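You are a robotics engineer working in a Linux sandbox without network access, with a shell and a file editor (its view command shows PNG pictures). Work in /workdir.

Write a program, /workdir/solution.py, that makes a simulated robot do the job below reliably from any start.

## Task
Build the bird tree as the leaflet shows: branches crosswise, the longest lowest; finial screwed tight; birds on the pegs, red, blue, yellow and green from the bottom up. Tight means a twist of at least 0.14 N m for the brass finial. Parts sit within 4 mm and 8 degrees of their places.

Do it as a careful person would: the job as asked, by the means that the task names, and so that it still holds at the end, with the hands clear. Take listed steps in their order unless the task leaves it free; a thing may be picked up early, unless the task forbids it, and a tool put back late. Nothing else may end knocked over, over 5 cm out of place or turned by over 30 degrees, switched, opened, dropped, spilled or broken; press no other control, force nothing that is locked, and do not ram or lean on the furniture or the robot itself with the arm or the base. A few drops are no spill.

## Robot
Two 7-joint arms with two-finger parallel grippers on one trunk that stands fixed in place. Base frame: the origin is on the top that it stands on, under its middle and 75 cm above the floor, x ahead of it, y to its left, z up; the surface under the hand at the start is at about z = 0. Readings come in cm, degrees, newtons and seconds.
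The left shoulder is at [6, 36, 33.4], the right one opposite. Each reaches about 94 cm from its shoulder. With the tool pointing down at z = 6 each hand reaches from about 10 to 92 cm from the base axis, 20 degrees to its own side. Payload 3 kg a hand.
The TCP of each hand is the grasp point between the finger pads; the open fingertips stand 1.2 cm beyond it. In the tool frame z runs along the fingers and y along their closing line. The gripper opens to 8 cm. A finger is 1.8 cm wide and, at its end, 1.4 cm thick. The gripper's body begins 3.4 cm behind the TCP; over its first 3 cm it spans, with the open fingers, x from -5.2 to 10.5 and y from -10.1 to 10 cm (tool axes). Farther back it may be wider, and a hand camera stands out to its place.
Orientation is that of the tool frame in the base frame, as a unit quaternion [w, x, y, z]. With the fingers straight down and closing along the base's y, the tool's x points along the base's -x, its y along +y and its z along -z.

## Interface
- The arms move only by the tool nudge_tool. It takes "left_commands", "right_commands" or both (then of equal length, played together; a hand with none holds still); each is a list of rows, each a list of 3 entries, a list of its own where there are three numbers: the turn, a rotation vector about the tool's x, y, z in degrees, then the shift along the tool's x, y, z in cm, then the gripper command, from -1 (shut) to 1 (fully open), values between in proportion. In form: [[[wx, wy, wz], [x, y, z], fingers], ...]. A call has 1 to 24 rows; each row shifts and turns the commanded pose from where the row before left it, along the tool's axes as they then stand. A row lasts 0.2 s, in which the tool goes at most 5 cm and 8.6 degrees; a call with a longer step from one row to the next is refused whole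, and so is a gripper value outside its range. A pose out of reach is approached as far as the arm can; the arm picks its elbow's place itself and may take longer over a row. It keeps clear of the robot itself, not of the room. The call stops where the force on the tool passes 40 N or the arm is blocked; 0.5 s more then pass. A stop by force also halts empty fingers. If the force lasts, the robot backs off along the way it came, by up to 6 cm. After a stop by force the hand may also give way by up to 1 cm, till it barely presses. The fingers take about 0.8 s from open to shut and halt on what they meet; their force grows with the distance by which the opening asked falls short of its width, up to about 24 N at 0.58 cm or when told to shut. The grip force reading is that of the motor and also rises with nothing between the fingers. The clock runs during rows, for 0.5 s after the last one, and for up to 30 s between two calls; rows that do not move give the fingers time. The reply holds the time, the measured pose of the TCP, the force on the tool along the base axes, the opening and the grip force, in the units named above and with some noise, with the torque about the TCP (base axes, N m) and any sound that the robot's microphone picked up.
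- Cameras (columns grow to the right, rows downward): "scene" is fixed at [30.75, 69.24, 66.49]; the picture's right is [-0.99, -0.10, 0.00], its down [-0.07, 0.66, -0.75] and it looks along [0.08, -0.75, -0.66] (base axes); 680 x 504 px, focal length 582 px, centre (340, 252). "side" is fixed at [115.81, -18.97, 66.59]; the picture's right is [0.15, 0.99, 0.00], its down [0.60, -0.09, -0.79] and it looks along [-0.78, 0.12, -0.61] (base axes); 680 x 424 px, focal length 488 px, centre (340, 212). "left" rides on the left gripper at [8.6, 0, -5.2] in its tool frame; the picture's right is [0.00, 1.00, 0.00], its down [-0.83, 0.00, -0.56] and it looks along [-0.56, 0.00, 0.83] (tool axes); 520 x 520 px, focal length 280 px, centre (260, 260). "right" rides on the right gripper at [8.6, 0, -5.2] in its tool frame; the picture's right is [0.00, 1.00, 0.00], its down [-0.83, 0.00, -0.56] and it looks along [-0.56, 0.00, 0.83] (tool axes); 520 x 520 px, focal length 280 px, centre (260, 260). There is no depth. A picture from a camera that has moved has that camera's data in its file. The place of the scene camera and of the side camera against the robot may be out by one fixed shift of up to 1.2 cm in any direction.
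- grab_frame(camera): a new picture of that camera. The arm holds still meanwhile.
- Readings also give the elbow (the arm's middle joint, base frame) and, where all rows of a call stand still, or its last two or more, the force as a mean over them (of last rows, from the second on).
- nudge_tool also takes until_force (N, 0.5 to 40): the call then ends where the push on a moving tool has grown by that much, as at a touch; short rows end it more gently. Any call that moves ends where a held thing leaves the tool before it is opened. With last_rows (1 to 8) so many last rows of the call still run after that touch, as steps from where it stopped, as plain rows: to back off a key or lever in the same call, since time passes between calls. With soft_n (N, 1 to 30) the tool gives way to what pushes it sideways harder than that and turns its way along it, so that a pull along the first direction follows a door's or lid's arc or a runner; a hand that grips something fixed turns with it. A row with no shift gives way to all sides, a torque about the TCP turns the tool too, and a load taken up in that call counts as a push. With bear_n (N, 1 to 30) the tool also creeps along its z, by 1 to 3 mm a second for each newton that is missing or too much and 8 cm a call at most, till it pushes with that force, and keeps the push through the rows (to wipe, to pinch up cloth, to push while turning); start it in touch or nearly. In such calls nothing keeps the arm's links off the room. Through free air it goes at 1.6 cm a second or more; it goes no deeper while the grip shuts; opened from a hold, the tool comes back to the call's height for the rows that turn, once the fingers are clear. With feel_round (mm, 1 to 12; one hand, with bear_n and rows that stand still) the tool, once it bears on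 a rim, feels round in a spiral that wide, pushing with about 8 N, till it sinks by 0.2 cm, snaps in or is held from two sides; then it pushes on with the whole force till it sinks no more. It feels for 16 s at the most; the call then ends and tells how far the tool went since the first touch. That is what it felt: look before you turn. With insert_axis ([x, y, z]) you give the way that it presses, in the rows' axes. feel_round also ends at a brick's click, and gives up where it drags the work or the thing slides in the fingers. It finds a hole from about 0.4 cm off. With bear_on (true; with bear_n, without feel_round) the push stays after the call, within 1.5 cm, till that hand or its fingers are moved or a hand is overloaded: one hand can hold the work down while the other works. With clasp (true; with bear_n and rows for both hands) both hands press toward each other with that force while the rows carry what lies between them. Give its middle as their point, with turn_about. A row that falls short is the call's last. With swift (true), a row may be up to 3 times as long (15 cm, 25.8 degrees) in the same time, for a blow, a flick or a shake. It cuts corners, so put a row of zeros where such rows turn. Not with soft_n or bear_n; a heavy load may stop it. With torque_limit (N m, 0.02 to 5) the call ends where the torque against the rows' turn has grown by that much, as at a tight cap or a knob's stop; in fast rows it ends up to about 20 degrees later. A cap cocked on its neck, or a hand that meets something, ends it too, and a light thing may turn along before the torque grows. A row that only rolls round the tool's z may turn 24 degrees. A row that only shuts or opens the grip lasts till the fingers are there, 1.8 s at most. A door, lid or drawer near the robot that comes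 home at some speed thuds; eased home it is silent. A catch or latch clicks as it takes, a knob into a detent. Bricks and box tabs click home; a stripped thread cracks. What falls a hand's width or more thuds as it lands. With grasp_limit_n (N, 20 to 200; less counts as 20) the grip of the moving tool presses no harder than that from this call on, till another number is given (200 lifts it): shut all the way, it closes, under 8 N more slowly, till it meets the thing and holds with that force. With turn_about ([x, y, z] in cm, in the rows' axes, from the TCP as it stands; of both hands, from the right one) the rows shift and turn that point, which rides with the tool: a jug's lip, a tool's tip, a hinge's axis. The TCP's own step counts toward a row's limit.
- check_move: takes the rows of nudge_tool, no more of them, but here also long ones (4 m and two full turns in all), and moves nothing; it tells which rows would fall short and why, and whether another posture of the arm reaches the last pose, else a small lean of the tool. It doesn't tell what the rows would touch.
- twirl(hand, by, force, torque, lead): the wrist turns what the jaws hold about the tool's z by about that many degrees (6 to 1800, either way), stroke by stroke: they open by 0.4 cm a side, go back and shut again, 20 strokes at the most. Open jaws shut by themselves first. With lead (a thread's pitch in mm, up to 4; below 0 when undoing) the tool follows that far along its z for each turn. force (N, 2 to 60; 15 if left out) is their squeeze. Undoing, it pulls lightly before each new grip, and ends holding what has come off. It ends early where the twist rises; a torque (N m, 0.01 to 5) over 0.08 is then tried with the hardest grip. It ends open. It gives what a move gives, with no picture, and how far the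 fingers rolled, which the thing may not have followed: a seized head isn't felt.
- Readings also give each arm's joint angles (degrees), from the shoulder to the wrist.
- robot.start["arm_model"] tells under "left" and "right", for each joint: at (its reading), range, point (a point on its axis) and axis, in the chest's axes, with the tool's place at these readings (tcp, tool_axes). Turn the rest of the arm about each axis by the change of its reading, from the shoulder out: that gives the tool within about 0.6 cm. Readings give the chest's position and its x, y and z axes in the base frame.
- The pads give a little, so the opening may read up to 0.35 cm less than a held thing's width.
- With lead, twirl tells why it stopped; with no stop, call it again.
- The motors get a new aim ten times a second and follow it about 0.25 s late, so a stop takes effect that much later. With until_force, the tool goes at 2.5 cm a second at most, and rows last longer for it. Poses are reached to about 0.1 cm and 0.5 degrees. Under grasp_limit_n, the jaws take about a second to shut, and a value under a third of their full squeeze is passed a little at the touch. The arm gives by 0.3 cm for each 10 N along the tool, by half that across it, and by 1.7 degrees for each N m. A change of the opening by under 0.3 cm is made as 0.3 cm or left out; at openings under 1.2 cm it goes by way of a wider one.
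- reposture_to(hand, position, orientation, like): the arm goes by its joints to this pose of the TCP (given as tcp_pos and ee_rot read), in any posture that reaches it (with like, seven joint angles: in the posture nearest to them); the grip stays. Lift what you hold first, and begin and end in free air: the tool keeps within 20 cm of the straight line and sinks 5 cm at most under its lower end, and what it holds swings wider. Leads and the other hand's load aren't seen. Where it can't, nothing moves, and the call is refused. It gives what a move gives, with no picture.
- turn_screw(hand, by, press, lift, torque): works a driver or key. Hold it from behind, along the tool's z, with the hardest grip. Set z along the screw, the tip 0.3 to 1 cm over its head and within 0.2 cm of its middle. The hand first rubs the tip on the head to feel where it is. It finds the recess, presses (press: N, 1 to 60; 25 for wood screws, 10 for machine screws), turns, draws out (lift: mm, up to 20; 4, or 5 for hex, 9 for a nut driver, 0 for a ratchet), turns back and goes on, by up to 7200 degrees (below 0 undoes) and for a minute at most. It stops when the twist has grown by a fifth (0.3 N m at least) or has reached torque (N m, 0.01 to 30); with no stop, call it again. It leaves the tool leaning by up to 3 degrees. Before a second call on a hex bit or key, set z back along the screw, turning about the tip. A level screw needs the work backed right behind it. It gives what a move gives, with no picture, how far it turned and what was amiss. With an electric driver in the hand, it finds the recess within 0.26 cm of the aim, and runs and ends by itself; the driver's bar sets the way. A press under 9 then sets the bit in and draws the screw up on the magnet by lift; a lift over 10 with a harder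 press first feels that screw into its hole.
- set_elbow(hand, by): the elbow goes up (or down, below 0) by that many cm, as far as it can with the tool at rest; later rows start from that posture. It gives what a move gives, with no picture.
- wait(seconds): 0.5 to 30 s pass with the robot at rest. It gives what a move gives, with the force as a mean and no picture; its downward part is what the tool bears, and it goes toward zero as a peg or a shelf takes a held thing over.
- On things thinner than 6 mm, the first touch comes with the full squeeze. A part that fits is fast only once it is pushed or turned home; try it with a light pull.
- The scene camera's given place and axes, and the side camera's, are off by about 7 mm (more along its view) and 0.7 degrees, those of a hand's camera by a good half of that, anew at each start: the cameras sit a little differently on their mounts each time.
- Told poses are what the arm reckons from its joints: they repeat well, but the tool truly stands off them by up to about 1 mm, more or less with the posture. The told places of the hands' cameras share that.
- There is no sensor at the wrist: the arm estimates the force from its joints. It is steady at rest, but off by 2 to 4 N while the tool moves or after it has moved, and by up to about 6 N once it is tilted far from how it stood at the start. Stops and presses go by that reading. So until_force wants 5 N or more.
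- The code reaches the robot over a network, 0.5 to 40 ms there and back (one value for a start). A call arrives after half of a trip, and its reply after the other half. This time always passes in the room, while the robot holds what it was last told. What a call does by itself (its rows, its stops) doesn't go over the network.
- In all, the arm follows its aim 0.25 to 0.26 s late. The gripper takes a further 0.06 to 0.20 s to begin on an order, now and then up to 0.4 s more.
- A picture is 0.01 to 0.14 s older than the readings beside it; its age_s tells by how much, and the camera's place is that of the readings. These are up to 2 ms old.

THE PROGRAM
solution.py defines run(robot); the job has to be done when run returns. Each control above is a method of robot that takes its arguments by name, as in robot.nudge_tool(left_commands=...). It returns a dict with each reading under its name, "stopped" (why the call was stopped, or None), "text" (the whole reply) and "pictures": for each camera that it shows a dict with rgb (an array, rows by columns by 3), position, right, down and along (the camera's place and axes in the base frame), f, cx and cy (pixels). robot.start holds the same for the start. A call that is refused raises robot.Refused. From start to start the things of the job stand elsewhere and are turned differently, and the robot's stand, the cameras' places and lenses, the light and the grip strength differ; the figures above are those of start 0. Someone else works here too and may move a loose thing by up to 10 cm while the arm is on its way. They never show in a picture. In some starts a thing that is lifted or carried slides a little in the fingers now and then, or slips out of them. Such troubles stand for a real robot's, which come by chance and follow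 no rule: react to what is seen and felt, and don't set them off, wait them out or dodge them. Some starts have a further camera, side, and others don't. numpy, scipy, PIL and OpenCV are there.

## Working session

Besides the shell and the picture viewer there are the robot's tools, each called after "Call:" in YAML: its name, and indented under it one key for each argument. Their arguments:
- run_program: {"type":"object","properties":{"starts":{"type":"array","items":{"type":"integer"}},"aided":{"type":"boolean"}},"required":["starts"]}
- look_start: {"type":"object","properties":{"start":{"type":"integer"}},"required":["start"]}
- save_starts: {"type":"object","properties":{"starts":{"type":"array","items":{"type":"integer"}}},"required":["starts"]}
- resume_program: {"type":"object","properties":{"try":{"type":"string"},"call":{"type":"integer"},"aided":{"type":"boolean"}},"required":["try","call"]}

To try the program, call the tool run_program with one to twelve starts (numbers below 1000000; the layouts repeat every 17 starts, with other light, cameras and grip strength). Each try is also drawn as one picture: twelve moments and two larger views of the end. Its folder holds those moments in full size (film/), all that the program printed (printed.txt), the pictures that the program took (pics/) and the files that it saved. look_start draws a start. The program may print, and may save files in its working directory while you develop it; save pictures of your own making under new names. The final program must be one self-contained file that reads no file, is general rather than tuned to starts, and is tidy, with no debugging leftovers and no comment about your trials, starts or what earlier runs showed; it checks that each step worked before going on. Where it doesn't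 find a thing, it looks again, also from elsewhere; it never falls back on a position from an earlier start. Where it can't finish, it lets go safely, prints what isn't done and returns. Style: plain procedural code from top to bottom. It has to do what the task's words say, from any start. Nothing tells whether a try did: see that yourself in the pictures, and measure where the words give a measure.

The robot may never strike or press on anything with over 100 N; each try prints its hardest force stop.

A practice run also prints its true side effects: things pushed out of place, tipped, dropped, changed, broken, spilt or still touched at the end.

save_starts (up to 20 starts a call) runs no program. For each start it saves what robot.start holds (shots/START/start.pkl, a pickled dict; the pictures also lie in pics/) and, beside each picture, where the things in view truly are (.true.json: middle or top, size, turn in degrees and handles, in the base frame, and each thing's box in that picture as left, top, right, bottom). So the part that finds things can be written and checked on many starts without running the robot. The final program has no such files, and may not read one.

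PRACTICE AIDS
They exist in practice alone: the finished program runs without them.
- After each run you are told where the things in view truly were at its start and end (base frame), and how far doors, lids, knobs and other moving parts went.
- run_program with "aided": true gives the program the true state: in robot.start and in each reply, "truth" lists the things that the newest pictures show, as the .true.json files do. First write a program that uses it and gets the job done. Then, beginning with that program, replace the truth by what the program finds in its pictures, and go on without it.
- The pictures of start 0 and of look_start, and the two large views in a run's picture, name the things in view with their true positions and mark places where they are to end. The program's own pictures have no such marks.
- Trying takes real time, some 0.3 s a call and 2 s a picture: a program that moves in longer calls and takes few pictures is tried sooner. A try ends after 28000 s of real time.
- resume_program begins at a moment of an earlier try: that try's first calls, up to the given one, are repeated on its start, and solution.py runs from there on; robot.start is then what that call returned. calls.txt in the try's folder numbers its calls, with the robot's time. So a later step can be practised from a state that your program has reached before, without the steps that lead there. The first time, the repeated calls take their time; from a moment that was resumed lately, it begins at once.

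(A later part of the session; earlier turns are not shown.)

```bash
cd /workdir && cat src/a_base.py src/b_shapes.py
```

```text
"""Builds the bird tree: stem, spacers and branches, finial, birds.

Lengths are in cm and angles in degrees. A pose is a 4 x 4 matrix in the base frame.
Each part is found by fitting its shape to the hand cameras' pictures, carried along
paths checked against a model of the table, and looked at again once it is in place.
"""
from itertools import product
from types import SimpleNamespace

import cv2
import numpy as np
from numpy.linalg import inv, norm
from scipy import ndimage
from scipy.sparse.csgraph import dijkstra
from scipy.spatial import ConvexHull
from scipy.spatial.transform import Rotation

HANDS = ("left", "right")
job = SimpleNamespace()


class Setback(Exception):
    """A step did not work as planned; the caller looks again and retries."""


class Failure(Exception):
    """The job cannot be finished."""


# ---------------------------------------------------------------- geometry

def shift(x=0.0, y=0.0, z=0.0):
    pose = np.eye(4)
    pose[:3, 3] = x, y, z
    return pose


def spin(vector):
    """The pose that turns by a rotation vector."""
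    pose = np.eye(4)
    pose[:3, :3] = Rotation.from_rotvec(vector, degrees=True).as_matrix()
    return pose


def turn(axis, angle):
    return spin([angle * (axis == name) for name in "xyz"])


def apply(pose, points):
    return points @ np.swapaxes(pose[..., :3, :3], -1, -2) + pose[..., None, :3, 3]


def moved(pose, offset):
    return shift(*offset) @ pose


def rotation_between(a, b):
    """The rotation vector from pose a to pose b, in a's axes."""
    relative = np.swapaxes(a[..., :3, :3], -1, -2) @ b[..., :3, :3]
    return Rotation.from_matrix(relative).as_rotvec(degrees=True)


def heading_of(vector):
    return np.degrees(np.arctan2(vector[1], vector[0]))


def lean_of(pose):
    return np.degrees(np.arccos(np.clip(pose[..., 2, 2], -1, 1)))


def pointing(heading, tilt=0.0):
    """The tool's turn when its camera looks toward a heading; a positive tilt lowers the camera."""
    return turn("z", heading) @ turn("y", 180 - tilt)


def block(low, high, frame=np.eye(4), rounding=0.0):
    """An obstacle: a box between two corners in a frame, with rounded edges."""
    low, high = np.array(low, float), np.array(high, float)
    return frame @ shift(*(low + high) / 2), (high - low) / 2 - rounding, rounding


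def ball(centre, radius):
    return shift(*centre), np.zeros(3), radius


def skin(box, spacing):
    """Points spread over the faces of a box."""
    frame, half = box[0], box[1] + box[2]
    ticks = [np.linspace(-h, h, int(np.ceil(2 * h / spacing)) + 1) for h in half]
    points = np.array(list(product(*ticks)))
    return apply(frame, points[(np.abs(points) > half - 1e-6).any(1)])


def gaps(points, boxes):
    """The distance of each point to the nearest of some boxes, below zero inside one."""
    points = points.astype(np.float32)
    nearest = np.full(points.shape[:-1], 50, np.float32)
    for frame, half, rounding in boxes:
        frame = inv(frame).astype(np.float32)
        beyond = np.abs(points @ frame[:3, :3].T + frame[:3, 3]) - half.astype(np.float32)
        x, y, z = np.moveaxis(beyond, -1, 0)
        outside = np.sqrt(np.maximum(x, 0) ** 2 + np.maximum(y, 0) ** 2 + np.maximum(z, 0) ** 2)
        inside = np.minimum(np.maximum(np.maximum(x, y), z), 0)
        nearest = np.minimum(nearest, outside + inside - rounding)
    return nearest


# ---------------------------------------------------------------- the shapes of the kit

BOARD_TOP, BOARD_HALF = 1.2, (13.5, 44.0)
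BASE_TOP, BASE_HALF, STEM_FOOT = 4.0, 5.5, 1.8
STEM_WOOD, STEM_LENGTH = 19.2, 20.0
SPACER_HEIGHT, BRANCH_THICKNESS, PEG_HEIGHT = 3.2, 1.0, 0.85
BRANCH_LENGTHS = (23.0, 20.0, 15.0, 12.0)
BIRD_COLOURS, ROUND_KINDS = ("red", "blue", "yellow", "green"), ("spacer", "finial")


def lathe(profile, frame=np.eye(4), sides=20):
    """The corners of a turned piece, given as (radius, height) pairs."""
    angles = (np.arange(sides) + 0.5) * 2 * np.pi / sides
    return apply(frame, np.array([(r * np.cos(a), r * np.sin(a), z) for r, z in profile for a in angles]))


def egg(radii, frame, rings=11):
    angles = np.linspace(0.1, np.pi - 0.1, rings)
    return apply(frame, lathe(zip(np.sin(angles), np.cos(angles)), sides=2 * rings) * radii)


def brick(low, high, frame=np.eye(4)):
    return apply(frame, np.array(list(product(*zip(low, high))), float))


def square(half, z):
    return lathe([(half * np.sqrt(2), z)], sides=4)


def edge_samples(start, end, facing, other_facing, piece):
    length = norm(end - start)
    count = int(np.ceil(length / (0.25 + 0.02 * length)))
    return [(*(start + (end - start) * (k + 0.5) / count), *((end - start) / count), *facing, *other_facing, piece)
            for k in range(count)]


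def make_shape(pieces, rims=(), stressed=(), bore=0.0, **more):
    """A shape of convex pieces, with points along their edges and along the rims of its holes.

    The edges of the stressed pieces count for more in a fit.
    """
    planes, samples = [], []
    for piece, corners in enumerate(pieces):
        hull = ConvexHull(corners)
        planes.append(np.unique(hull.equations.round(4), axis=0))
        for face, side in product(range(len(hull.simplices)), range(3)):
            other = hull.neighbors[face, side]
            facing, other_facing = hull.equations[[face, other], :3]
            if other > face and facing @ other_facing < 0.9999:
                samples += edge_samples(*corners[np.delete(hull.simplices[face], side)], facing, other_facing, piece)
    for corners, up in rims:
        for start, end in zip(corners, np.roll(corners, 1, 0)):
            samples += edge_samples(start, end, (0, 0, up), (0, 0, up), -1)
    samples = np.array(samples)
    keep = np.ones(len(samples), bool)
    for (piece, walls), sign in product(enumerate(planes), (0.03, -0.03)):
        beside = samples[:, :3] + sign * (samples[:, 6:9] - samples[:, 9:12])
        keep &= (samples[:, 12] == piece) | (samples[:, 12] < 0) | ((beside @ walls[:, :3].T + walls[:, 3]).max(1) > 0)
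    point, run, facing, other_facing, piece = np.split(samples[keep], [3, 6, 9, 12], 1)
    crease = ((facing * other_facing).sum(1) < 0.6) | (piece[:, 0] < 0)
    return SimpleNamespace(pieces=pieces, corners=np.vstack(pieces), planes=planes, point=point, run=run, facing=facing,
                           other_facing=other_facing, piece=piece[:, 0], crease=crease,
                           stress=np.where(np.isin(piece[:, 0], stressed), 5, 1), bore=bore, **more)


def base_shape():
    return make_shape([brick((-BASE_HALF, -BASE_HALF, BASE_TOP - 0.01), (BASE_HALF, BASE_HALF, BASE_TOP))],
                      [(square(0.63, BASE_TOP), 1)], middle=np.array([0, 0, BASE_TOP]), outline=(BASE_HALF, BASE_HALF))


def stem_shape():
    """Its frame is at the lower end, z along it."""
    wood = brick((-0.58, -0.58, 0.02), (0.58, 0.58, STEM_WOOD - 0.02))
    stud = lathe([(0.25, STEM_WOOD), (0.25, STEM_LENGTH)], sides=12)
    return make_shape([wood, stud], stressed=[1], middle=np.array([0, 0, 9.6]), outline=(9.0, 0.65),
                      boxes=[block((-0.6, -0.6, 0), (0.6, 0.6, STEM_LENGTH))])


def spacer_shape():
    return make_shape([lathe([(1.5, 0), (1.5, SPACER_HEIGHT)])],
                      [(lathe([(0.93, 0)]), -1), (lathe([(0.93, SPACER_HEIGHT)]), 1)], bore=0.93,
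                      middle=np.array([0, 0, 1.6]), outline=(0, 1.6),
                      boxes=[block((-1.5, -1.5, -0.1), (1.5, 1.5, 3.3), rounding=0.9)])


def branch_shape(length):
    """Its frame is under the hub, x along it."""
    half, top = length / 2, BRANCH_THICKNESS
    corners = [shift(x * (half - 0.6), y * 0.3) for x, y in product((-1, 1), repeat=2)]
    pegs = [shift(side * (half - 1.1), 0, top) for side in (-1, 1)]
    pieces = [np.vstack([lathe([(0.59, 0.02), (0.59, top - 0.02)], corner, 16) for corner in corners]),
              brick((-1.39, -1.39, 0.02), (1.39, 1.39, top - 0.02))]
    pieces += [lathe([(0.18, 0), (0.18, PEG_HEIGHT - 0.15), (0.08, PEG_HEIGHT)], peg, 12) for peg in pegs]
    boxes = [block((-half, -0.9, 0), (half, 0.9, top)), block((-1.4, -1.4, 0), (1.4, 1.4, top))]
    boxes += [block((-0.25, -0.25, 0), (0.25, 0.25, PEG_HEIGHT), peg) for peg in pegs]
    return make_shape(pieces, [(square(0.65, top), 1), (square(0.65, 0), -1)], [2, 3], middle=np.array([0, 0, 0.5]),
                      outline=(half - 0.9, 0.95), boxes=boxes, pegs=pegs)


def finial_shape():
    return make_shape([lathe([(1.21, 0), (1.21, 1.58), (0.62, 2.54), (0.02, 3.03)], sides=24)],
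                      middle=np.array([0, 0, 1.2]), outline=(0, 1.25),
                      boxes=[block((-1.25, -1.25, -0.2), (1.25, 1.25, 3.0), rounding=0.9)])


def bird_shape():
    """Its frame is under the foot, x where the beak points."""
    tail = (0, -0.52, -0.13), (1.6, 0.52, 0.13), shift(-2.1, 0, 2.21) @ turn("y", 35)
    body = [(1.4 * np.sqrt(1 - ((z - 1.1) / 1.7) ** 2), z) for z in np.arange(0, 2.8, 0.3)]
    pieces = [lathe(body, sides=24), egg((0.87, 0.87, 0.88), shift(0.3, 0, 2.84), 13), brick(*tail),
              lathe([(0.27, -0.6), (0.01, 0)], shift(1.78, 0, 2.85) @ turn("y", 90), 10)]
    pieces += [egg((0.96, 0.22, 0.61), shift(-0.19, side * 1.26, 1.41) @ turn("y", 22), 9) for side in (-1, 1)]
    boxes = [block((-1.4, -1.4, -0.25), (1.4, 1.4, 2.6), rounding=1.25), ball((0.3, 0, 2.84), 0.87), block(*tail)]
    return make_shape(pieces, middle=np.array([0, 0, 1.5]), outline=(0, 1.45), boxes=boxes)


def kit():
    """All parts in the order in which they go on, each with the level of the tree that it belongs to."""
    def part(name, kind, shape, level):
        return SimpleNamespace(name=name, kind=kind, shape=shape, level=level, pose=None, hand=None, built=False,
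                               cramped=False, last_place=job.site[:3, 3])

    spacer, bird = spacer_shape(), bird_shape()
    parts = [part("stem", "stem", stem_shape(), 0)]
    for level, length in enumerate(BRANCH_LENGTHS):
        parts += [part("spacer %d" % (level + 1), "spacer", spacer, level),
                  part("%d cm branch" % length, "branch", branch_shape(length), level)]
    parts.append(part("finial", "finial", finial_shape(), 4))
    for (level, colour), which in product(enumerate(BIRD_COLOURS), ("first", "second")):
        parts.append(part("%s %s bird" % (which, colour), colour, bird, level))
    return parts


def furniture(site):
    """The board, the base between its cleats, and the two rests for the stem."""
    (x, y), half, cleat = BOARD_HALF, BASE_HALF, BASE_HALF + 1
    return [block((-x, -y, -1), (x, y, BOARD_TOP), site), block((-half, -half, 0), (half, half, BASE_TOP), site),
            block((-cleat, -2.8, 0), (cleat, 2.8, 2.3), site), block((-2.8, -cleat, 0), (2.8, cleat, 2.3), site),
            block((-12.6, -33.5, 0), (-9, -32.5, 1.9), site), block((-12.6, -20.9, 0), (-9, -19.9, 1.9), site)]


def part_boxes(part, pose):
    return [(pose @ frame, half, rounding) for frame, half, rounding in part.shape.boxes]
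```

```bash
cd /workdir && cat src/h_plan.py
```

```text
# ---------------------------------------------------------------- where each part belongs

JAW_ROOM, LOOK_BACK, AIM_BACK, STEP_ASIDE, HOVER, LONGEST_SLIDE = 0.6, 7.0, 4.0, 1.5, 1.5, 7.0
SHALLOW, DEAD_END = 5.0, 30.0
DRAG = 1.0  # Tightening the finial turns the branches back by this much.


def mate_of(part):
    """The thing that a part goes into or onto."""
    if part.kind in BIRD_COLOURS:
        return [other for other in job.parts if other.kind == "branch"][part.level]
    return job.base if part.kind == "stem" else job.parts[0]


def seats(part):
    """The poses in which a part is in its place, and how far above them it begins to go on."""
    mate, quarters = mate_of(part).pose, [turn("z", angle) for angle in range(0, 360, 90)]
    if part.kind == "stem":
        return mate @ shift(z=STEM_FOOT) @ np.array(quarters), BASE_TOP - STEM_FOOT
    forward = turn("z", heading_of(job.site[:, 0]) - heading_of(mate[:, 0]))
    if part.kind in BIRD_COLOURS:
        pegs = [mate @ peg @ forward for peg in mate_of(part).shape.pegs]
        perched = [other.pose for other in job.parts if other.kind == part.kind and other.built and other is not part]
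        return np.array([peg for peg in pegs if all(norm((peg - pose)[:3, 3]) > 4 for pose in perched)]), PEG_HEIGHT
    height = BASE_TOP - STEM_FOOT + part.level * (SPACER_HEIGHT + BRANCH_THICKNESS)
    turns = [turn("z", angle) for angle in range(0, 360, 15)]
    if part.kind == "finial":
        height = STEM_WOOD
    elif part.kind == "branch":
        height += SPACER_HEIGHT
        turns = [forward @ turn("z", DRAG) @ about for about in quarters[1 - part.level % 2::2]]
    else:
        turns = turns[::2] + [about @ shift(z=SPACER_HEIGHT) @ turn("x", 180) for about in turns[::2]]
    return mate @ shift(z=height) @ np.array(turns), STEM_LENGTH - height


# ---------------------------------------------------------------- choosing a grasp

def stem_grasps():
    """Each grasp is: how the part turns as the jaws close, the tool's pose on it then, its width there and a cost."""
    heights, pitches = (1.5, 4, 7, 10, 13, 16, 18), range(-120, -50, 10)
    for roll, z, side, pitch, back in product(range(-14, 15, 7), heights, range(0, 360, 90), pitches, (0.2, 0.5, 0.8)):
        yield (turn("z", roll), shift(z=z) @ pointing(side, pitch) @ shift(z=-back), 1.18,
               abs(roll) / 25 + abs(z - 10) / 10 + abs(pitch + 70) / 60 + back + SHALLOW * (abs(z - 10) > 4))


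def branch_grasps(shape):
    """By the hub, across an arm, over an arm's faces when it lies on its side, or by a peg."""
    spots = [x for x in (0, -2.7, 2.7, -4.5, 4.5, -6.5, 6.5) if abs(x) < shape.outline[0]]
    holds = [(shift(x, 0, z), 1.8 if x else 2.8, abs(x) / 4 + z - 1.4) for x in spots for z in (1.4, 1.7)]
    holds += [(shift(x, 0, 0.5) @ turn("x", side) @ shift(z=z), 1.0, abs(x) / 4 + z + 1)
              for x in (-3.2, 3.2) for side in (-90, 90) for z in (0, 0.6, 1.2)]
    for roll, (hold, width, cost), side, pitch in product((0, -9, 9, -18, 18), holds, (0, 180), range(-50, 40, 10)):
        yield shift(z=0.5) @ turn("x", roll) @ shift(z=-0.5), hold @ pointing(side, pitch), width, cost + abs(roll) / 22
    for peg, side in product(shape.pegs, range(45, 405, 45)):
        yield np.eye(4), peg @ shift(z=1.55) @ pointing(side), 0.36, SHALLOW + 2 * abs(np.cos(np.radians(side)))


def round_grasps(width, holds, step):
    """Across the axis, at some heights on it and with the tool drawn back by some way."""
    for (z, back), side, pitch in product(holds, np.arange(0, 360, step), np.arange(-180, 180, 7.5)):
        yield (np.eye(4), shift(z=z) @ pointing(side, pitch) @ shift(z=-back), width,
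               back / 2 + abs(z - holds[0][0]) / 3 + SHALLOW * (back > 1))


def end_grasps(length):
    """From end to end, for a part that lies against something."""
    for side, flip, pitch, back in product(range(0, 360, 15), (0, 180), (-30, 0, 20), (0.1, 0.6)):
        across = shift(z=length / 2) @ turn("z", side) @ turn("x", 90)
        yield np.eye(4), across @ pointing(flip, pitch) @ shift(z=-back), length, SHALLOW + 0.5


def bird_grasps(shape):
    """By the body where the fingers miss the tail, from tail to breast, or by the head."""
    body = list(round_grasps(2.75, [(1.1, 0.35), (1.1, 0.7), (1.4, 0.45), (0.65, 0.1), (1.1, 1.15), (0.65, 1.15)], 7.5))
    tail = clustered(skin(shape.boxes[2], 0.2))
    gap = least_gap(inv(np.array([grasp[1] for grasp in body])), tail, finger_boxes(2.75))
    yield from (grasp for grasp, room in zip(body, gap) if room > 0.08)
    offs, pitches = np.arange(-22.5, 23, 7.5), np.arange(-135, 136, 7.5)
    for off, flip, pitch, back in product(offs, (90, 270), pitches, (0, 0.4, 0.8)):
        lengthwise = shift(-0.4, 0, 1.85) @ turn("z", off) @ turn("y", -7)
        yield np.eye(4), lengthwise @ pointing(flip, pitch) @ shift(z=-back), 3.5, 1 + abs(off) / 12 + back
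    for side, flip, pitch in product(range(-45, 46, 15), (0, 180), range(-30, 31, 15)):
        head = shift(0.3, 0, 2.84) @ pointing(side + flip, pitch)
        yield np.eye(4), head @ shift(z=-0.75), 1.74, SHALLOW + 1 + abs(pitch) / 60
    yield from end_grasps(3.7)


def grasps_of(part):
    """A table of the grasps in which the hand is clear of the part itself.

    Those that cost SHALLOW or more are only good for moving it to a better spot.
    """
    shape = part.shape
    if not hasattr(shape, "grasps"):
        if part.kind == "stem":
            found = stem_grasps()
        elif part.kind == "spacer":
            holds = [(1.6, 0.1), (2.2, 0.1), (1.0, 0.1), (1.6, 0.6), (2.2, 0.6), (1.6, 1.1)]
            found = [*round_grasps(3.0, holds, 30), *end_grasps(SPACER_HEIGHT)]
        elif part.kind == "finial":
            holds = [(0.8, 0.3), (0.8, 0.65), (1.35, 0.4), (0.8, 1.05), (0.8, 1.35), (1.5, 1.05)]
            found = round_grasps(2.42, holds, 15)
        else:
            found = branch_grasps(shape) if part.kind == "branch" else bird_grasps(shape)
        roll, tool, width, cost = map(np.array, zip(*found))
        clear = np.min([least_gap(tool, job.body[hand], shape.boxes) for hand in HANDS], 0) > 0.35
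        shape.grasps = np.rec.fromarrays([roll @ tool, tool, width, cost], dtype=[
            ("taken", float, (4, 4)), ("held", float, (4, 4)), ("width", float), ("cost", float)])[clear]
    return shape.grasps


def committed(part):
    """Whether a little less room and reach will do, as for a part that is in the hand or cannot be taken otherwise."""
    return part.hand is not None or part.cramped


def room_for(hand, part, tools, widths, steps):
    """The least room that the opened hand has at some poses, each shifted by some steps along its own axes.

    Below zero it has too little. The part that it works on is not in its way.
    """
    boxes, room, slack = obstacles(hand, part), np.full(len(tools), 2.0), 0.15 * committed(part)
    ground, things = boxes[:len(job.ground)], boxes[len(job.ground):]
    for width in np.unique(widths):
        fingers, body = clustered(finger_points(width + JAW_ROOM)), job.body[hand]
        pairs = (fingers, ground, 0.12, 20), (body, ground, 0.3, 2), (body, things, 0.6, 1), (fingers, things, 0.25, 2)
        for step, (cloud, near, margin, gain) in product(steps, pairs):
            some = np.flatnonzero((widths == width) & (room > 0))
            gap = least_gap(tools[some] @ shift(*step), cloud, near)
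            room[some] = np.minimum(room[some], gain * (gap - margin + slack))
    return room


def sidesteps(back):
    """The least steps from a part to where the hand looks at it from either side."""
    return [(0, side * STEP_ASIDE, -back) for side in (-1, 1)]


def way_out(back):
    return [(0, 0, -z) for z in np.arange(0, back, 2)] + sidesteps(back)


def tightness(room):
    return np.where(room > 0, 0.35 / (np.abs(room) + 0.25), np.inf)


def with_reach(hand, part, tools, cost, back, *later):
    """Adds the cost of the arm's posture to those of tool poses, from which it slides on to some later ones.

    The cost is infinite out of reach, and after two failures there.
    """
    failures = sum((norm((tools - pose)[:, :3, 3], axis=1) < 3) & (norm((tools - pose)[:, :3, :3], axis=(1, 2)) < 0.45)
                   for who, pose in job.failed if who == hand)
    cost = cost + np.where(failures > 1, np.inf, 2 * failures)
    some = np.flatnonzero(np.isfinite(cost))
    if len(some):
        keys = np.hstack([np.round(tools[some, :3, 3] / 2.5), np.round(tools[some, :3, :2].reshape(-1, 6) * 4)])
        _, first, alike = np.unique(keys + 0.0, axis=0, return_index=True, return_inverse=True)
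        least_ease = 0.45 - 0.35 * committed(part)
        postures, effort = best_postures(hand, tools[some[first]], least_ease, sidesteps(back))
        cost[some] += effort[alike.ravel()]
        postures = postures[alike.ravel()]
        for goals in [*(tools @ shift(*step) for step in sidesteps(back)), tools, *later]:
            some, postures = some[np.isfinite(cost[some])], postures[np.isfinite(cost[some])]
            if len(some):
                postures, ease = solve_arm(hand, goals[some], postures)
                cost[some[(ease < 0.6 * least_ease) | (arm_gap(hand, postures) < 1 + least_ease)]] = np.inf
    return cost


def ground_costs(hand, part, tools, widths):
    """What it costs to take up or put down a part with the tool at some poses."""
    cost = np.full(len(tools), np.inf)
    down = np.flatnonzero(tools[:, 2, 2] < -0.45)
    cost[down] = tightness(room_for(hand, part, tools[down], widths[down], way_out(LOOK_BACK))) + 1 + tools[down, 2, 2]
    return with_reach(hand, part, tools, cost, LOOK_BACK)


def raised(tools, seat, height):
    """Tool poses shifted along the way in which a part goes onto its seat."""
    tools = np.array(tools)
    tools[..., :3, 3] += np.multiply.outer(height, seat[:3, 2])
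    return tools


def mount_costs(hand, part, held, widths):
    """For each way to hold a part and each of its seats: the cost, and how high above the seat it is let go."""
    poses, entry = seats(part)
    tools = (poses @ held[:, None]).reshape(-1, 4, 4)
    keys = np.column_stack([tools[:, :3].reshape(-1, 12), np.repeat(widths, len(poses))]).round(2)
    _, first, alike = np.unique(keys + 0.0, axis=0, return_index=True, return_inverse=True)
    tools, widths = tools[first], np.repeat(widths, len(poses))[first]
    room, drop = np.where(tools[:, 2, 2] < 0.2, 2.5, -1.0), np.zeros(len(tools))
    if part.kind == "finial":
        room[tools[:, :3, 2] @ poses[0, :3, 2] > -0.9985] = -1
    elif part.kind in BIRD_COLOURS:
        room[tools[:, 2, 0] < -0.3] = -1  # A low camera judges the distance to the peg poorly.
    some = np.flatnonzero(room > 0)
    room[some] = room_for(hand, part, raised(tools[some], poses[0], entry + HOVER), widths[some], way_out(AIM_BACK))
    cost = np.full(len(tools), np.inf)
    longest = min(LONGEST_SLIDE, max(entry - 3, 0))
    highest = {"spacer": longest, "branch": longest, "finial": 0.5}.get(part.kind, 0.0)
    for height in sorted({*np.arange(0, entry + 1, 1.0), highest})[::-1]:
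        some = np.flatnonzero(room > 0)
        lowered = raised(tools[some], poses[0], height)
        room[some] = np.minimum(room[some], room_for(hand, part, lowered, widths[some], [(0, 0, 0)]))
        if height <= highest:
            here = tightness(np.minimum(room[some], room_for(hand, part, lowered, widths[some], way_out(AIM_BACK)[1:])))
            better = here + 0.15 * height < cost[some]
            cost[some[better]], drop[some[better]] = here[better] + 0.15 * height, height
    cost += 0.8 * np.maximum(0.5 - tools[:, 2, 0], 0)
    hover, lowest = raised(tools, poses[0], entry + HOVER), raised(tools, poses[0], drop)
    cost = with_reach(hand, part, hover, cost, AIM_BACK, lowest, lowest @ shift(z=-AIM_BACK))
    return cost[alike].reshape(len(held), len(poses)), drop[alike].reshape(len(held), len(poses))


def free_spots(part):
    """Clear places on the board, well apart from each other, the roomiest first."""
    spots = np.array(table_spots((-9, -4, 0, 4, 10.5), range(-38, 39, 4))) + (0, 0, BOARD_TOP)
    room = gaps(spots[:, None] + [(0, 0, 2), (0, 0, 8)], obstacles("left", part)[2:]).min(1)
    merit = np.where(room > 4, np.minimum(room, 11) - norm(spots[:, :2] - (48, 0), axis=1) / 7, -np.inf)
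    chosen = []
    while len(chosen) < 3 and np.isfinite(merit.max()):
        chosen.append(spots[merit.argmax()])
        merit[norm(spots - chosen[-1], axis=1) < 9] = -np.inf
    return chosen


def ways_to_rest(part, upright):
    """Each way is: how the part comes to rest, how far it is tilted off that when let go, and how high.

    A part that is let go a little tilted rights itself. A lying bird may be rolled to get its tail out of the way.
    """
    if upright:
        tilts = {"stem": [], "branch": [0]}.get(part.kind, [0, -6, 6, -12, 12, -18, 18, -24, 24])
        return [(np.eye(4), tilt, 0.05) for tilt in tilts]
    rolls = (0, -27, 27) if part.kind in BIRD_COLOURS and lean_of(part.pose) > 60 else [0]
    attitude = moved(part.pose, -part.pose[:3, 3])
    return [(attitude @ turn("z", roll), 0, height) for roll in rolls for height in (0.1, 0.7)]


def resting_poses(part, spot, attitude):
    lowest = apply(attitude, part.shape.corners - part.shape.middle)[:, 2].min()
    turns = np.array([turn("z", angle) for angle in range(0, 360, 30)])
    return shift(*spot) @ shift(z=-lowest) @ turns @ attitude @ shift(*-part.shape.middle)


def useful_grasps(part, spot, attitude):
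    """For each hand, the best grasps on a part that rests in the open, and what it costs to go on from them."""
    key, pose = tuple(attitude[:3, :3].round(1).ravel()), resting_poses(part, np.array([150, 0, 0]), attitude)[0]
    if key not in job.worked_out:
        grasps = grasps_of(part)
        grasps = grasps[((pose @ grasps.taken)[:, 2, 2] < -0.6) & (grasps.cost < SHALLOW)]
        grasps = grasps[room_for("left", part, pose @ grasps.taken, grasps.width, [(0, 0, 0)]) > 0]
        job.worked_out[key] = []
        for hand in HANDS:
            cost = mount_costs(hand, part, grasps.held, grasps.width)[0].min(1, initial=np.inf)
            if lean_of(attitude) > 10:
                some = np.argsort(grasps.cost + 8 * grasps.held[:, 2, 2])[:30]
                righting = putting_costs(hand, part, grasps.held[some], grasps.width[some], spot, True)[0]
                cost[some] = np.minimum(cost[some], righting)
            best = np.argsort(cost + grasps.cost)[:min(25, np.isfinite(cost).sum())]
            job.worked_out[key].append((hand, grasps[best], (cost + grasps.cost)[best]))
    return job.worked_out[key]


def onward_costs(part, spot, attitude):
    """For each resting pose on a spot, what it costs to get the part from there onto its seat."""
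    key, poses = (part.name, *attitude[:3, :3].round(1).ravel(), *spot.round()), resting_poses(part, spot, attitude)
    if key not in job.worked_out:
        least = np.full(len(poses), DEAD_END if part is job.due else 0.0)
        for hand, grasps, cost in useful_grasps(part, spot, attitude) if part is job.due else []:
            tools = (poses[:, None] @ grasps.taken).reshape(-1, 4, 4)
            taking = ground_costs(hand, part, tools, np.tile(grasps.width, len(poses))).reshape(len(poses), len(grasps))
            least = np.minimum(least, (cost + taking).min(1, initial=np.inf))
        body = clustered(np.vstack([skin(box, 1) for box in part.shape.boxes]))
        job.worked_out[key] = np.where(least_gap(poses, body, obstacles("left", part)[2:]) > 1.5, least, np.inf)
    return job.worked_out[key]


def putting_costs(hand, part, held, widths, spot, upright):
    """For each way to hold a part: the least cost to leave it on a spot and go on from there, and the tool's pose."""
    best, chosen = np.full(len(held), np.inf), np.array(held)
    for attitude, tilt, height in ways_to_rest(part, upright):
        poses = resting_poses(part, spot, attitude)
        costs = onward_costs(part, spot, attitude) + abs(tilt) / 6 + 2 * height
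        some = np.flatnonzero(best > 2 + costs.min())
        if len(some):
            tools = poses[:, None] @ np.array([spin(tilt * tool[:3, 1]) @ tool for tool in held[some]])
            tools[..., 2, 3] += spot[2] + height - apply(tools[0] @ inv(held[some]), part.shape.corners)[..., 2].min(1)
            cost = ground_costs(hand, part, tools.reshape(-1, 4, 4), np.tile(widths[some], len(poses)))
            cost = cost.reshape(len(poses), -1) + costs[:, None]
            better = cost.min(0) < best[some]
            best[some[better]] = cost.min(0)[better]
            chosen[some[better]] = tools[cost.argmin(0), np.arange(len(some))][better]
    return best, chosen


def stopovers(part):
    """Where and whether upright to put a part down for a new grasp, the better choices first."""
    return [(spot, upright) for upright, spot in product((True, False), free_spots(part))]


def choose_grasp(part, hands, like=None):
    """The hand and grasp with which a loose part gets onto its seat, or else onto a spot from which it does.

    With like, only grasps that are turned much like that pose count.
    """
    options = []
    for hand in hands:
        grasps = grasps_of(part)
        if like is not None:
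            tools = part.pose @ grasps.taken
            grasps = grasps[(norm(rotation_between(like, tools), axis=1) < 20) & can_slide_to(hand, tools)]
        cost = ground_costs(hand, part, part.pose @ grasps.taken, grasps.width) + grasps.cost
        options.append((hand, grasps[np.isfinite(cost)], cost[np.isfinite(cost)]))
    best = (np.inf, None, None)
    for spot, upright in [(None, None)] * (part is job.due) + stopovers(part):
        for hand, grasps, cost in options:
            if spot is None:
                some = np.flatnonzero(grasps.cost < SHALLOW)
            else:
                some = np.argsort(cost + 5 * upright * np.maximum(grasps.held[:, 2, 2], -0.75))[:40]
            if len(some):
                grasps = grasps[some]
                cost = cost[some] + (mount_costs(hand, part, grasps.held, grasps.width)[0].min(1) if spot is None
                                     else putting_costs(hand, part, grasps.held, grasps.width, spot, upright)[0])
                best = min(best, (cost.min(), hand, grasps[cost.argmin()]), key=lambda option: option[0])
        if best[0] < DEAD_END:
            break
    return best[1:]


def can_take(part):
    grasps = grasps_of(part)
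    return any(np.isfinite(ground_costs(hand, part, part.pose @ grasps.taken, grasps.width)).any() for hand in HANDS)


def next_to_take(part):
    """A loose part itself, or else a neighbour that has to be moved out of its way first."""
    part.cramped = False
    if can_take(part):
        return part
    body = np.vstack([skin(box, 1) for box in part_boxes(part, part.pose)])
    loose = [other for other in job.parts if other is not part and other.pose is not None and not other.built]
    loose = sorted(loose, key=lambda other: gaps(body, part_boxes(other, other.pose)).min())[:3]
    for count, neighbour in enumerate(loose, 1):
        poses = [other.pose for other in loose[:count]]
        for other in loose[:count]:
            other.pose = None
        helps = can_take(part)
        for other, pose in zip(loose, poses):
            other.pose = pose
        if helps and can_take(neighbour):
            return neighbour
    part.cramped = True
    return part


def choose_stopover(part):
    """The tool's pose for putting a held part down and whether it then stands; no pose if there is no room."""
    best = (np.inf, None, None)
    for spot, upright in stopovers(part):
        cost, tools = putting_costs(part.hand, part, inv(part.in_hand)[None], np.array([part.width]), spot, upright)
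        best = min(best, (cost[0], tools[0], upright), key=lambda option: option[0])
        if best[0] < DEAD_END:
            break
    return best[1:]
```

```bash
cd /workdir && cat src/i_act.py
```

```text
# ---------------------------------------------------------------- keeping track of the parts

GOOD_MATCH, FAIR_MATCH, POOR_MATCH = 0.68, 0.55, 0.42


def shows(part, pose, view):
    """Whether a picture has a clear sight of a part's middle."""
    middle = centre_of(part.shape, pose)[None]
    seen = apply(inv(eye_of(view)), middle)
    hidden = any(crossing(seen, np.zeros(3), box_planes(box))[1][0] for box in covers_for(part, pose)(view))
    return not hidden and pick_pixels(view.free, project(view, middle))[0]


def lose(part, place):
    part.hand, part.pose, part.built, part.last_place = None, None, False, place


def refit(part, views):
    """Fits a loose part anew to close pictures; it counts as lost if it is not there any more."""
    place, heading = centre_of(part.shape, part.pose), long_axis(part, part.pose)[0]
    fit = settled(part, part.pose, views)
    for enough, lifted in ((GOOD_MATCH, False), (FAIR_MATCH + 0.05, True)):
        if fit[1] < enough:
            fit = max(fit, fit_at(part, place, heading, views, lifted), key=lambda fit: fit[1])
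    part.pose = fit[0]
    if fit[1] < FAIR_MATCH:
        lose(part, place)


def notice_changes(place, views):
    """Fits those loose parts near a place anew that the pictures do not show just where they were."""
    for part in job.parts:
        pose = part.pose
        if pose is not None and not part.built and norm((centre_of(part.shape, pose) - place)[:2]) < 16:
            clear = [view for view in views if shows(part, pose, view)]
            cover = colour_cover(part.shape.pieces[:1], pose[None], clear, part.kind)[0]
            if len(clear) > 1 and cover < 0.7:
                refit(part, clear)
                if part.pose is None and cover > 0.25:
                    part.pose = pose


def search(part):
    """Looks for a lost part: first where it was last, then all over the table, then from in between."""
    around = floor_grid(np.array([-6.0, 6]), np.array([-6.0, 6]), 0).reshape(-1, 3) + part.last_place * (1, 1, 0)
    views = []
    for spots in (list(around), table_spots((-9, 11), (-36, -18, 0, 18, 36)),
                  table_spots((-20, 1, 18), (-48, -27, -9, 9, 27, 48))):
        views += views_of_table(spots, 28)
        notice_changes(part.last_place, views[:len(around)])
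        find_parts(views, FAIR_MATCH, lifts=(0, 1.2))
        if part.pose is not None:
            return
    raise Failure("the %s was not found" % part.name)


def is_held(part):
    return job.now[part.hand + "_width"] > 0.6 * part.width


def check_hold(part):
    if not is_held(part):
        lose(part, tool_pose(part.hand)[:3, 3])
        raise Setback("it slipped out of the fingers")


def fit_held(part, start, views, spread):
    """A held part's pose in the hand, fitted from a guess on, with its match and how swollen it looks."""
    covers = covers_for(part, views[0].tool @ start)
    pivot = shift(*centre_of(part.shape, start) * (part.shape.outline[0] == 0))

    def posed(numbers):
        return pivot @ nudge(numbers[:6] * spread[:6]) @ inv(pivot) @ start

    def swelling(numbers):
        return (part.swelling or 0) + numbers[6] * spread[6]

    def placing(numbers, view):
        return inv(eye_of(view)) @ view.tool @ posed(numbers) @ swell(part.shape, swelling(numbers))

    numbers, quality, _ = fit_edges(part.shape, placing, 7, views, part.kind, covers)
    return posed(numbers), quality, swelling(numbers)


def fit_in_hand(part, views):
    """Fits a held part to its hand's pictures; it stays near where it was unless it has plainly slid or turned."""
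    check_hold(part)
    swelling = 1.0 if part.swelling is None else 0.3
    narrow, wide = (0.07, 0.05, 0.07, 1.2, 1.5, 2, swelling), (0.4, 0.08, 0.4, 3, 8, 5, 0.3)
    pose, quality, swelling = fit_held(part, part.in_hand, views, narrow)
    pivot, down = shift(*centre_of(part.shape, pose) * (part.shape.outline[0] == 0)), -views[0].tool[2, :3] * (1, 0, 1)
    starts = [pose, moved(pose, down), *(pivot @ turn("y", angle) @ inv(pivot) @ pose for angle in (-14, 14))]
    other = max((fit_held(part, start, views, wide) for start in starts), key=lambda fit: fit[1])[0]
    other, better, _ = fit_held(part, other, views, (0.2, 0.05, 0.2, 1.2, 3, 2, 0.3))
    if better > quality + 0.06:
        pose, quality = other, better
    elif part.swelling is None:
        part.swelling = swelling
    if part.kind == "stem":
        pose = pose @ turn("z", (heading_of(pose[1]) + 45) % 90 - 45)  # The flat pads square it up.
    part.in_hand = pose
    return quality


def fit_mate(part, views):
    """Fits the thing that a part is to go on to the pictures of the hand that brings it."""
    mate = mate_of(part)
    tilt = 3.0 if sum(other.built for other in job.parts if other.kind == part.kind) == 1 else 1.0
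    spread = {None: (0.1, 0.1, 0.05, 0, 0, 0.3), "stem": (0.15, 0.15, 0.07, 0.8, 0.8, 2),
              "branch": (0.15, 0.15, 0.12, 0.5, tilt, 2.5)}
    pose, quality = fit_pose(mate.shape, mate.seat, views, spread[mate.kind], mate.kind, covers_for(mate, mate.seat))
    if quality > POOR_MATCH:
        mate.pose = pose
    return quality


# ---------------------------------------------------------------- taking hold and letting go

PAD_GIVE = 0.12


def move(hand, goal, pace=4.0):
    stopped = slide(hand, goal, pace)
    if stopped:
        raise Setback(stopped)


def feel_to(hand, goal, pace, force):
    """Moves toward a pose till something is touched; tells how far short of it that was."""
    stopped = slide(hand, goal, pace, until_force=force)
    if stopped and "left the tool" in stopped:
        raise Setback(stopped)
    return norm(goal[:3, 3] - tool_pose(hand)[:3, 3]) if stopped else 0.0


def withdraw(hand, distance):
    """Takes hand and arm away from what they are close to: upward or backward, or aside if that is much freer."""
    job.moving, tool = hand, job.aim[hand]
    ways = [up * np.array([0, 0, 1]) - (1 - up) * tool[:3, 2] for up in (1, 0.5, 0)]
    ways += [(job.site @ turn("z", angle))[:3, 0] + (0, 0, rise) for angle in range(0, 360, 45) for rise in (0, 0.5, 2)]
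    paths = np.array([[moved(tool, way / norm(way) * distance * k / 6) for k in range(1, 7)] for way in ways])
    cost = np.exp(-4 * room_around(hand, paths.reshape(-1, 4, 4))).reshape(len(ways), -1).sum(1)
    cost[3:] = 2 * cost[3:] + 0.01
    move(hand, paths[cost.argmin(), -1], 1.5)


def views_beside(hand, tool, back):
    """Pictures from either side, some way behind a pose that the tool is to reach."""
    park(HANDS[hand == "left"])
    steps, cloud, boxes = sidesteps(back), carried_cloud(hand), obstacles(hand)
    for side, more in product((0, 1), (1.5, 2.1)):
        wider = list(steps)
        wider[side] = sidesteps(back)[side] * np.array([1, more, 1])
        roomy = least_gap(tool[None] @ shift(*wider[side]), cloud, boxes)[0] > 0.9
        if roomy and np.isfinite(best_postures(hand, tool[None], 0.3, wider)[1][0]):
            steps = wider
    go_to(hand, tool, steps)
    first = look(hand)
    move(hand, tool @ shift(*steps[1]))
    return [first, look(hand)]


def widest_opening(hand, part, tool, width):
    """How far the jaws can open round a part without touching anything else."""
    more = np.array([0, 0.3, 0.6, 0.9, 1.2])
    room = room_for(hand, part, np.array([tool] * len(more)), width + more, [(0, 0, 0), (0, 0, -2), (0, 0, -4)])
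    return width + JAW_ROOM + more[room > 0.7 * min(room[0], 0.4)].max(initial=0)


def pick_up(part):
    """Chooses a grasp, looks at the part from just behind it, takes it and lifts it."""
    hand, grasp = choose_grasp(part, HANDS)
    if hand is None:
        job.failed = []
        lose(part, centre_of(part.shape, part.pose))
        raise Setback("there is no room to take it")
    tool = part.pose @ grasp.taken
    set_opening(hand, widest_opening(hand, part, tool, grasp.width))
    views = views_beside(hand, tool, LOOK_BACK)
    refit(part, views)
    notice_changes(tool[:3, 3], views)
    find_parts(views, GOOD_MATCH)
    if part.pose is None:
        raise Setback("it is not where it was")
    _, grasp = choose_grasp(part, [hand], like=tool)
    if grasp is None or norm((part.pose @ grasp.taken - tool)[:3, 3]) > 2.5:
        raise Setback("it lies otherwise than it did")
    tool = part.pose @ grasp.taken
    opening = widest_opening(hand, part, tool, grasp.width)
    if abs(opening - job.now[hand + "_width"]) > 0.25:
        set_opening(hand, opening)
    move(hand, tool @ shift(z=1 - LOOK_BACK))
    if feel_to(hand, tool, 0.5, 7) > 0.35:
        raise Setback("the hand met something on its way")
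    reached = tool_pose(hand)
    width = set_opening(hand, 0) + PAD_GIVE
    if abs(width - grasp.width) > min(0.35, 0.55 * grasp.width):
        set_opening(hand, opening)
        raise Setback("the jaws closed to %.1f cm instead of %.1f cm" % (width, grasp.width))
    part.hand, part.width, part.in_hand = hand, grasp.width, inv(grasp.held)
    part.swelling, part.misses, part.cramped = None, 0, False
    part.in_hand[[0, 2], 3] += (inv(reached) @ tool)[[0, 2], 3]
    withdraw(hand, 3)
    fit_in_hand(part, [look(hand)])


def let_go(part, back):
    """Opens the jaws and backs off."""
    hand, tool = part.hand, job.aim[part.hand]
    set_opening(hand, widest_opening(hand, part, tool, part.width))
    part.hand, part.pose = None, tool @ part.in_hand
    move(hand, tool @ shift(z=-back), 1.0)


def put_down(part):
    """Puts a held part on a free spot of the board, upright if the grasp allows."""
    hand, (tool, upright) = part.hand, choose_stopover(part)
    if tool is None:
        raise Setback("there is no room to put it down")
    go_to(hand, tool, [(0, 0, -4)])
    move(hand, tool @ shift(z=-1.5))
    check_hold(part)
    feel_to(hand, tool, 0.25, 5)
    let_go(part, LOOK_BACK)
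    if upright:
        part.pose = shift(*part.pose[:2, 3], BOARD_TOP) @ turn("z", heading_of(part.pose[:, 0]))


# ---------------------------------------------------------------- putting a part in its place

THREAD_PITCH, TIGHT_TWIST, LEAST_TURNS = 1.0, 0.2, 4.5


def choose_seat(part, like=None):
    """The best seat for a held part and the height above it to let go at, or None. With like, one near that seat."""
    poses, entry = seats(part)
    cost, drop = (values[0] for values in mount_costs(part.hand, part, inv(part.in_hand)[None], np.array([part.width])))
    if like is not None:
        alike = (norm(rotation_between(like, poses), axis=1) < 20) & (norm((poses - like)[:, :3, 3], axis=1) < 2)
        cost[~(alike & can_slide_to(part.hand, raised(poses @ inv(part.in_hand), poses[0], entry)))] = np.inf
    return (poses[cost.argmin()], drop[cost.argmin()]) if np.isfinite(cost.min()) else (None, None)


def height_above(part, seat, axis):
    return ((tool_pose(part.hand) @ part.in_hand - seat)[:3, 3]) @ axis[:3, 2]


def has_turned(part, view):
    """Whether a held part has plainly given way in the fingers; only then is its new place noted."""
    before = part.in_hand
    quality = fit_in_hand(part, [view])
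    twist = rotation_between(before, part.in_hand)[:2 if part.kind in ROUND_KINDS else 3]
    slid = norm(centre_of(part.shape, part.in_hand) - centre_of(part.shape, before))
    if quality > 0.45 and (norm(twist) > 9 or slid > 0.55):
        return True
    part.in_hand = before
    return False


def branch_sag(bird, seat, view):
    """How far a lowered bird has pushed its branch down, which it does when it misses the peg."""
    branch = mate_of(bird)
    perch, covers = inv(branch.pose) @ seat, covers_for(branch, branch.pose)
    level = fit_pose(branch.shape, branch.pose, [view], (0.05, 0.05, 0.03, 0.3, 3, 0.7), "branch", covers)
    tipped = branch.pose @ turn("y", np.degrees(PEG_HEIGHT / perch[0, 3]))
    pushed = fit_pose(branch.shape, tipped, [view], (0.05, 0.05, 0.03, 0.3, 0.7, 0.7), "branch", covers)
    pose = pushed[0] if pushed[1] > max(level[1] + 0.06, POOR_MATCH) else level[0]
    return (seat - pose @ perch)[2, 3]


def trial_seats(part, seat):
    """A seat, then ever farther places on a spiral round it.

    For the close-fitting stem the spiral is finer and drawn out along the fingers, and it is also turned a little.
    A bird gets one trial for each look, since a miss shifts its branch.
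    """
    if part.kind == "stem":
        spacing, count, twist = (0.07, 0.036, 0), 36, 1.3
    else:
        spacing, count, twist = (0.09, 0.09, 0), 1 if part.kind in BIRD_COLOURS else 12, 0
    axes = turn("z", heading_of((seat @ inv(part.in_hand))[:, 2]))[:3, :3]
    offsets = [axes @ (turn("z", 137.5 * k)[:3, 0] * spacing) * np.sqrt(k) for k in range(count)]
    return [moved(seat, offset) @ turn("z", twist * ((k + 1) % 3 - 1)) for k, offset in enumerate(offsets)]


def thread_on(part, seat, drop):
    """Lowers a held part onto its mate, and tries again close by when it meets a rim."""
    hand, (poses, entry) = part.hand, seats(part)
    axis = poses[0]
    engaged = entry - {"stem": 0.6, "spacer": 1.3, "branch": 1.3, "finial": -0.1}.get(part.kind, 0.5)
    for trial in trial_seats(part, seat):
        aim = trial @ inv(part.in_hand)
        move(hand, raised(aim, axis, entry + 0.4), 1.0)
        feel_to(hand, raised(aim, axis, max(drop, engaged - 0.5, 0.05)), 0.15, 5)
        if height_above(part, seat, axis) < engaged:
            view = look(hand)
            if has_turned(part, view):
                break
            if part.kind not in BIRD_COLOURS or branch_sag(part, seat, view) < 0.6 + 0.1 * part.misses:
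                if drop < engaged - 0.5:
                    feel_to(hand, raised(aim, axis, drop), 0.3, 8)
                return
        move(hand, raised(aim, axis, entry + 0.4), 1.0)
    move(hand, raised(aim, axis, entry + HOVER), 1.0)
    part.misses += 1
    raise Setback("it would not go on")


def twirl(hand, by, **options):
    """Turns the finial along its thread; tells how far, and why that ended early, if so."""
    reply = call("twirl", hand=hand, by=by, force=20, lead=np.sign(by) * THREAD_PITCH, **options)
    job.aim[hand], job.grip[hand] = tool_pose(hand), job.now[hand + "_width"] / 4 - 1
    return reply.get("fingers rolled", 0), reply["stopped"] or ""


def screw_tight(part):
    """Turns the finial till it is tight after enough turns; where it binds early, backs it off and starts again."""
    hand, turned = part.hand, 0
    for _ in range(9):
        rolled, stopped = twirl(hand, 720, torque=TIGHT_TWIST)
        turned += rolled
        if "rose to the torque" in stopped and turned > 360 * LEAST_TURNS:
            return
        if stopped and rolled < 45:
            twirl(hand, -min(turned + 90, 1800))
            turned = 0
    let_go(part, AIM_BACK)
    raise Failure("the finial does not screw down tight")


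def is_seated(part, views):
    """Whether some pictures show a part on its seat."""
    fit_mate(part, views)
    seat = mate_of(part).pose @ inv(mate_of(part).seat) @ part.seat
    spread = (0.15, 0.15, 0.25, 2, 2, 0 if part.kind in ROUND_KINDS else 4)
    pose, quality = fit_pose(part.shape, seat, views, spread, part.kind, covers_for(part, seat))
    off = norm(centre_of(part.shape, pose) - centre_of(part.shape, seat))
    return quality > POOR_MATCH and off < 0.45 and norm(rotation_between(seat, pose)[:2]) < 8


def confirm(part, hand):
    """Looks at a part's seat from one side after another till it is seen there."""
    part.pose, part.built = part.seat, True
    middle, headings = centre_of(part.shape, part.seat), range(0, 360, 30)
    poses = np.vstack([view_poses(middle, 20, headings, (-60, -45)), view_poses(middle, 27, headings, (-50, -25))])
    extra, views = np.repeat([0.0, 3.0], len(poses) // 2), []
    for hand in [hand] * 4 + [HANDS[hand == "left"]] * 3:
        view = look_from(hand, poses, extra)
        if view is not None:
            views.append(view)
            extra += np.where(norm(rotation_between(view.tool, poses), axis=1) < 40, np.inf, 0)
            if len(views) > 1 and is_seated(part, views[-2:]):
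                return
    lose(part, part.seat[:3, 3])
    raise Setback("it is not seen in its place")


def mount(part):
    """Puts a held part in its place; false if it is not held in a way that allows that."""
    hand = part.hand
    seat, drop = choose_seat(part)
    if seat is None or part.misses > 1:
        return False
    poses, entry = seats(part)
    views = views_beside(hand, raised(seat @ inv(part.in_hand), poses[0], entry + HOVER), AIM_BACK)
    fit_in_hand(part, views)
    fit_mate(part, views)
    seat, drop = choose_seat(part, like=seat)
    if seat is None:
        raise Setback("it cannot go on as it is held")
    hover = raised(seat @ inv(part.in_hand), poses[0], entry + HOVER)
    move(hand, hover @ shift(z=-AIM_BACK))
    move(hand, hover, 1.5)
    try:
        thread_on(part, seat, -0.3 if part.kind == "stem" else drop)
    except Setback:
        if part.hand is None or is_held(part) or part.kind == "finial":
            raise
    if part.kind == "finial":
        screw_tight(part)
    if part.kind in ("stem", *ROUND_KINDS):
        seat = seats(part)[0][0]
    part.seat = mate_of(part).seat @ inv(mate_of(part).pose) @ seat
    try:
        let_go(part, AIM_BACK)
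    except Setback:
        part.pose = part.seat
        withdraw(hand, AIM_BACK)
    confirm(part, hand)
    return True


# ---------------------------------------------------------------- the job

def held_part():
    return next((part for part in job.parts if part.hand is not None), None)


def recover(part):
    """After a setback: notes a lost part and takes the hand out of any tight spot."""
    hand = job.moving
    try:
        if held_part() is not None:
            check_hold(held_part())
    except Setback:
        set_opening(hand, 4)
    if part.pose is not None and job.tried:
        job.failed.append(job.tried)
    if room_around(hand, job.aim[hand][None])[0] < 1.8:
        withdraw(hand, 4)


def install(part):
    """Works on a part till it is seen in its place."""
    job.due, job.worked_out, job.failed, troubled = part, {}, [], False
    for _ in range(22):
        try:
            if troubled:
                recover(part)
            troubled = False
            if held_part() is None:
                if part.pose is None:
                    search(part)
                pick_up(next_to_take(part))
            if part.hand is not None and mount(part):
                return
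            put_down(held_part())
        except Setback as trouble:
            print("%s: %s" % (part.name, trouble))
            troubled = True
    raise Failure("the %s could not be put on" % part.name)


def prepare():
    views = get_bearings()
    job.parts = kit()
    find_parts(views, 0.5)
    job.unseen = []


def take_awkward_first(part):
    """Of the loose parts that are just like one, lets the one that leans most be the next."""
    alike = [other for other in job.parts if other.kind == part.kind and other.shape is part.shape and not other.built]
    other = max(alike, key=lambda other: -1 if other.pose is None else lean_of(other.pose) // 15)
    part.pose, other.pose = other.pose, part.pose


def look_over():
    """Looks at every bird again; one that has come off no longer counts as built."""
    for part in job.parts:
        if part.kind in BIRD_COLOURS:
            try:
                confirm(part, job.moving)
            except Setback as trouble:
                print("%s: %s" % (part.name, trouble))


def build():
    for _ in range(3):
        for part in job.parts:
            if not part.built:
                take_awkward_first(part)
                install(part)
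        look_over()
        if all(part.built for part in job.parts):
            return


def clear_away(hand):
    """Sets down what a hand still holds, if need be right below it, and takes the arm to its rest."""
    for part in [part for part in job.parts if part.hand == hand]:
        try:
            put_down(part)
        except Setback:
            slide(hand, shift(z=-job.aim[hand][2, 3]) @ job.aim[hand], 0.5, until_force=5)
            set_opening(hand, part.width + 1.5)
            part.hand, part.pose = None, job.aim[hand] @ part.in_hand
            withdraw(hand, LOOK_BACK)
    park(hand)


def run(robot):
    wake_up(robot)
    try:
        prepare()
        build()
    except (Setback, Failure) as trouble:
        print("Giving up: %s." % trouble)
    for hand in sorted(HANDS, key=lambda hand: hand != job.moving):
        try:
            clear_away(hand)
        except Setback as trouble:
            print("The %s arm stays where it is: %s." % (hand, trouble))
    missing = [part.name for part in job.parts if not part.built] if job.parts else ["the whole tree"]
    print("Not done: %s." % ", ".join(missing) if missing else "The bird tree is built.")
```

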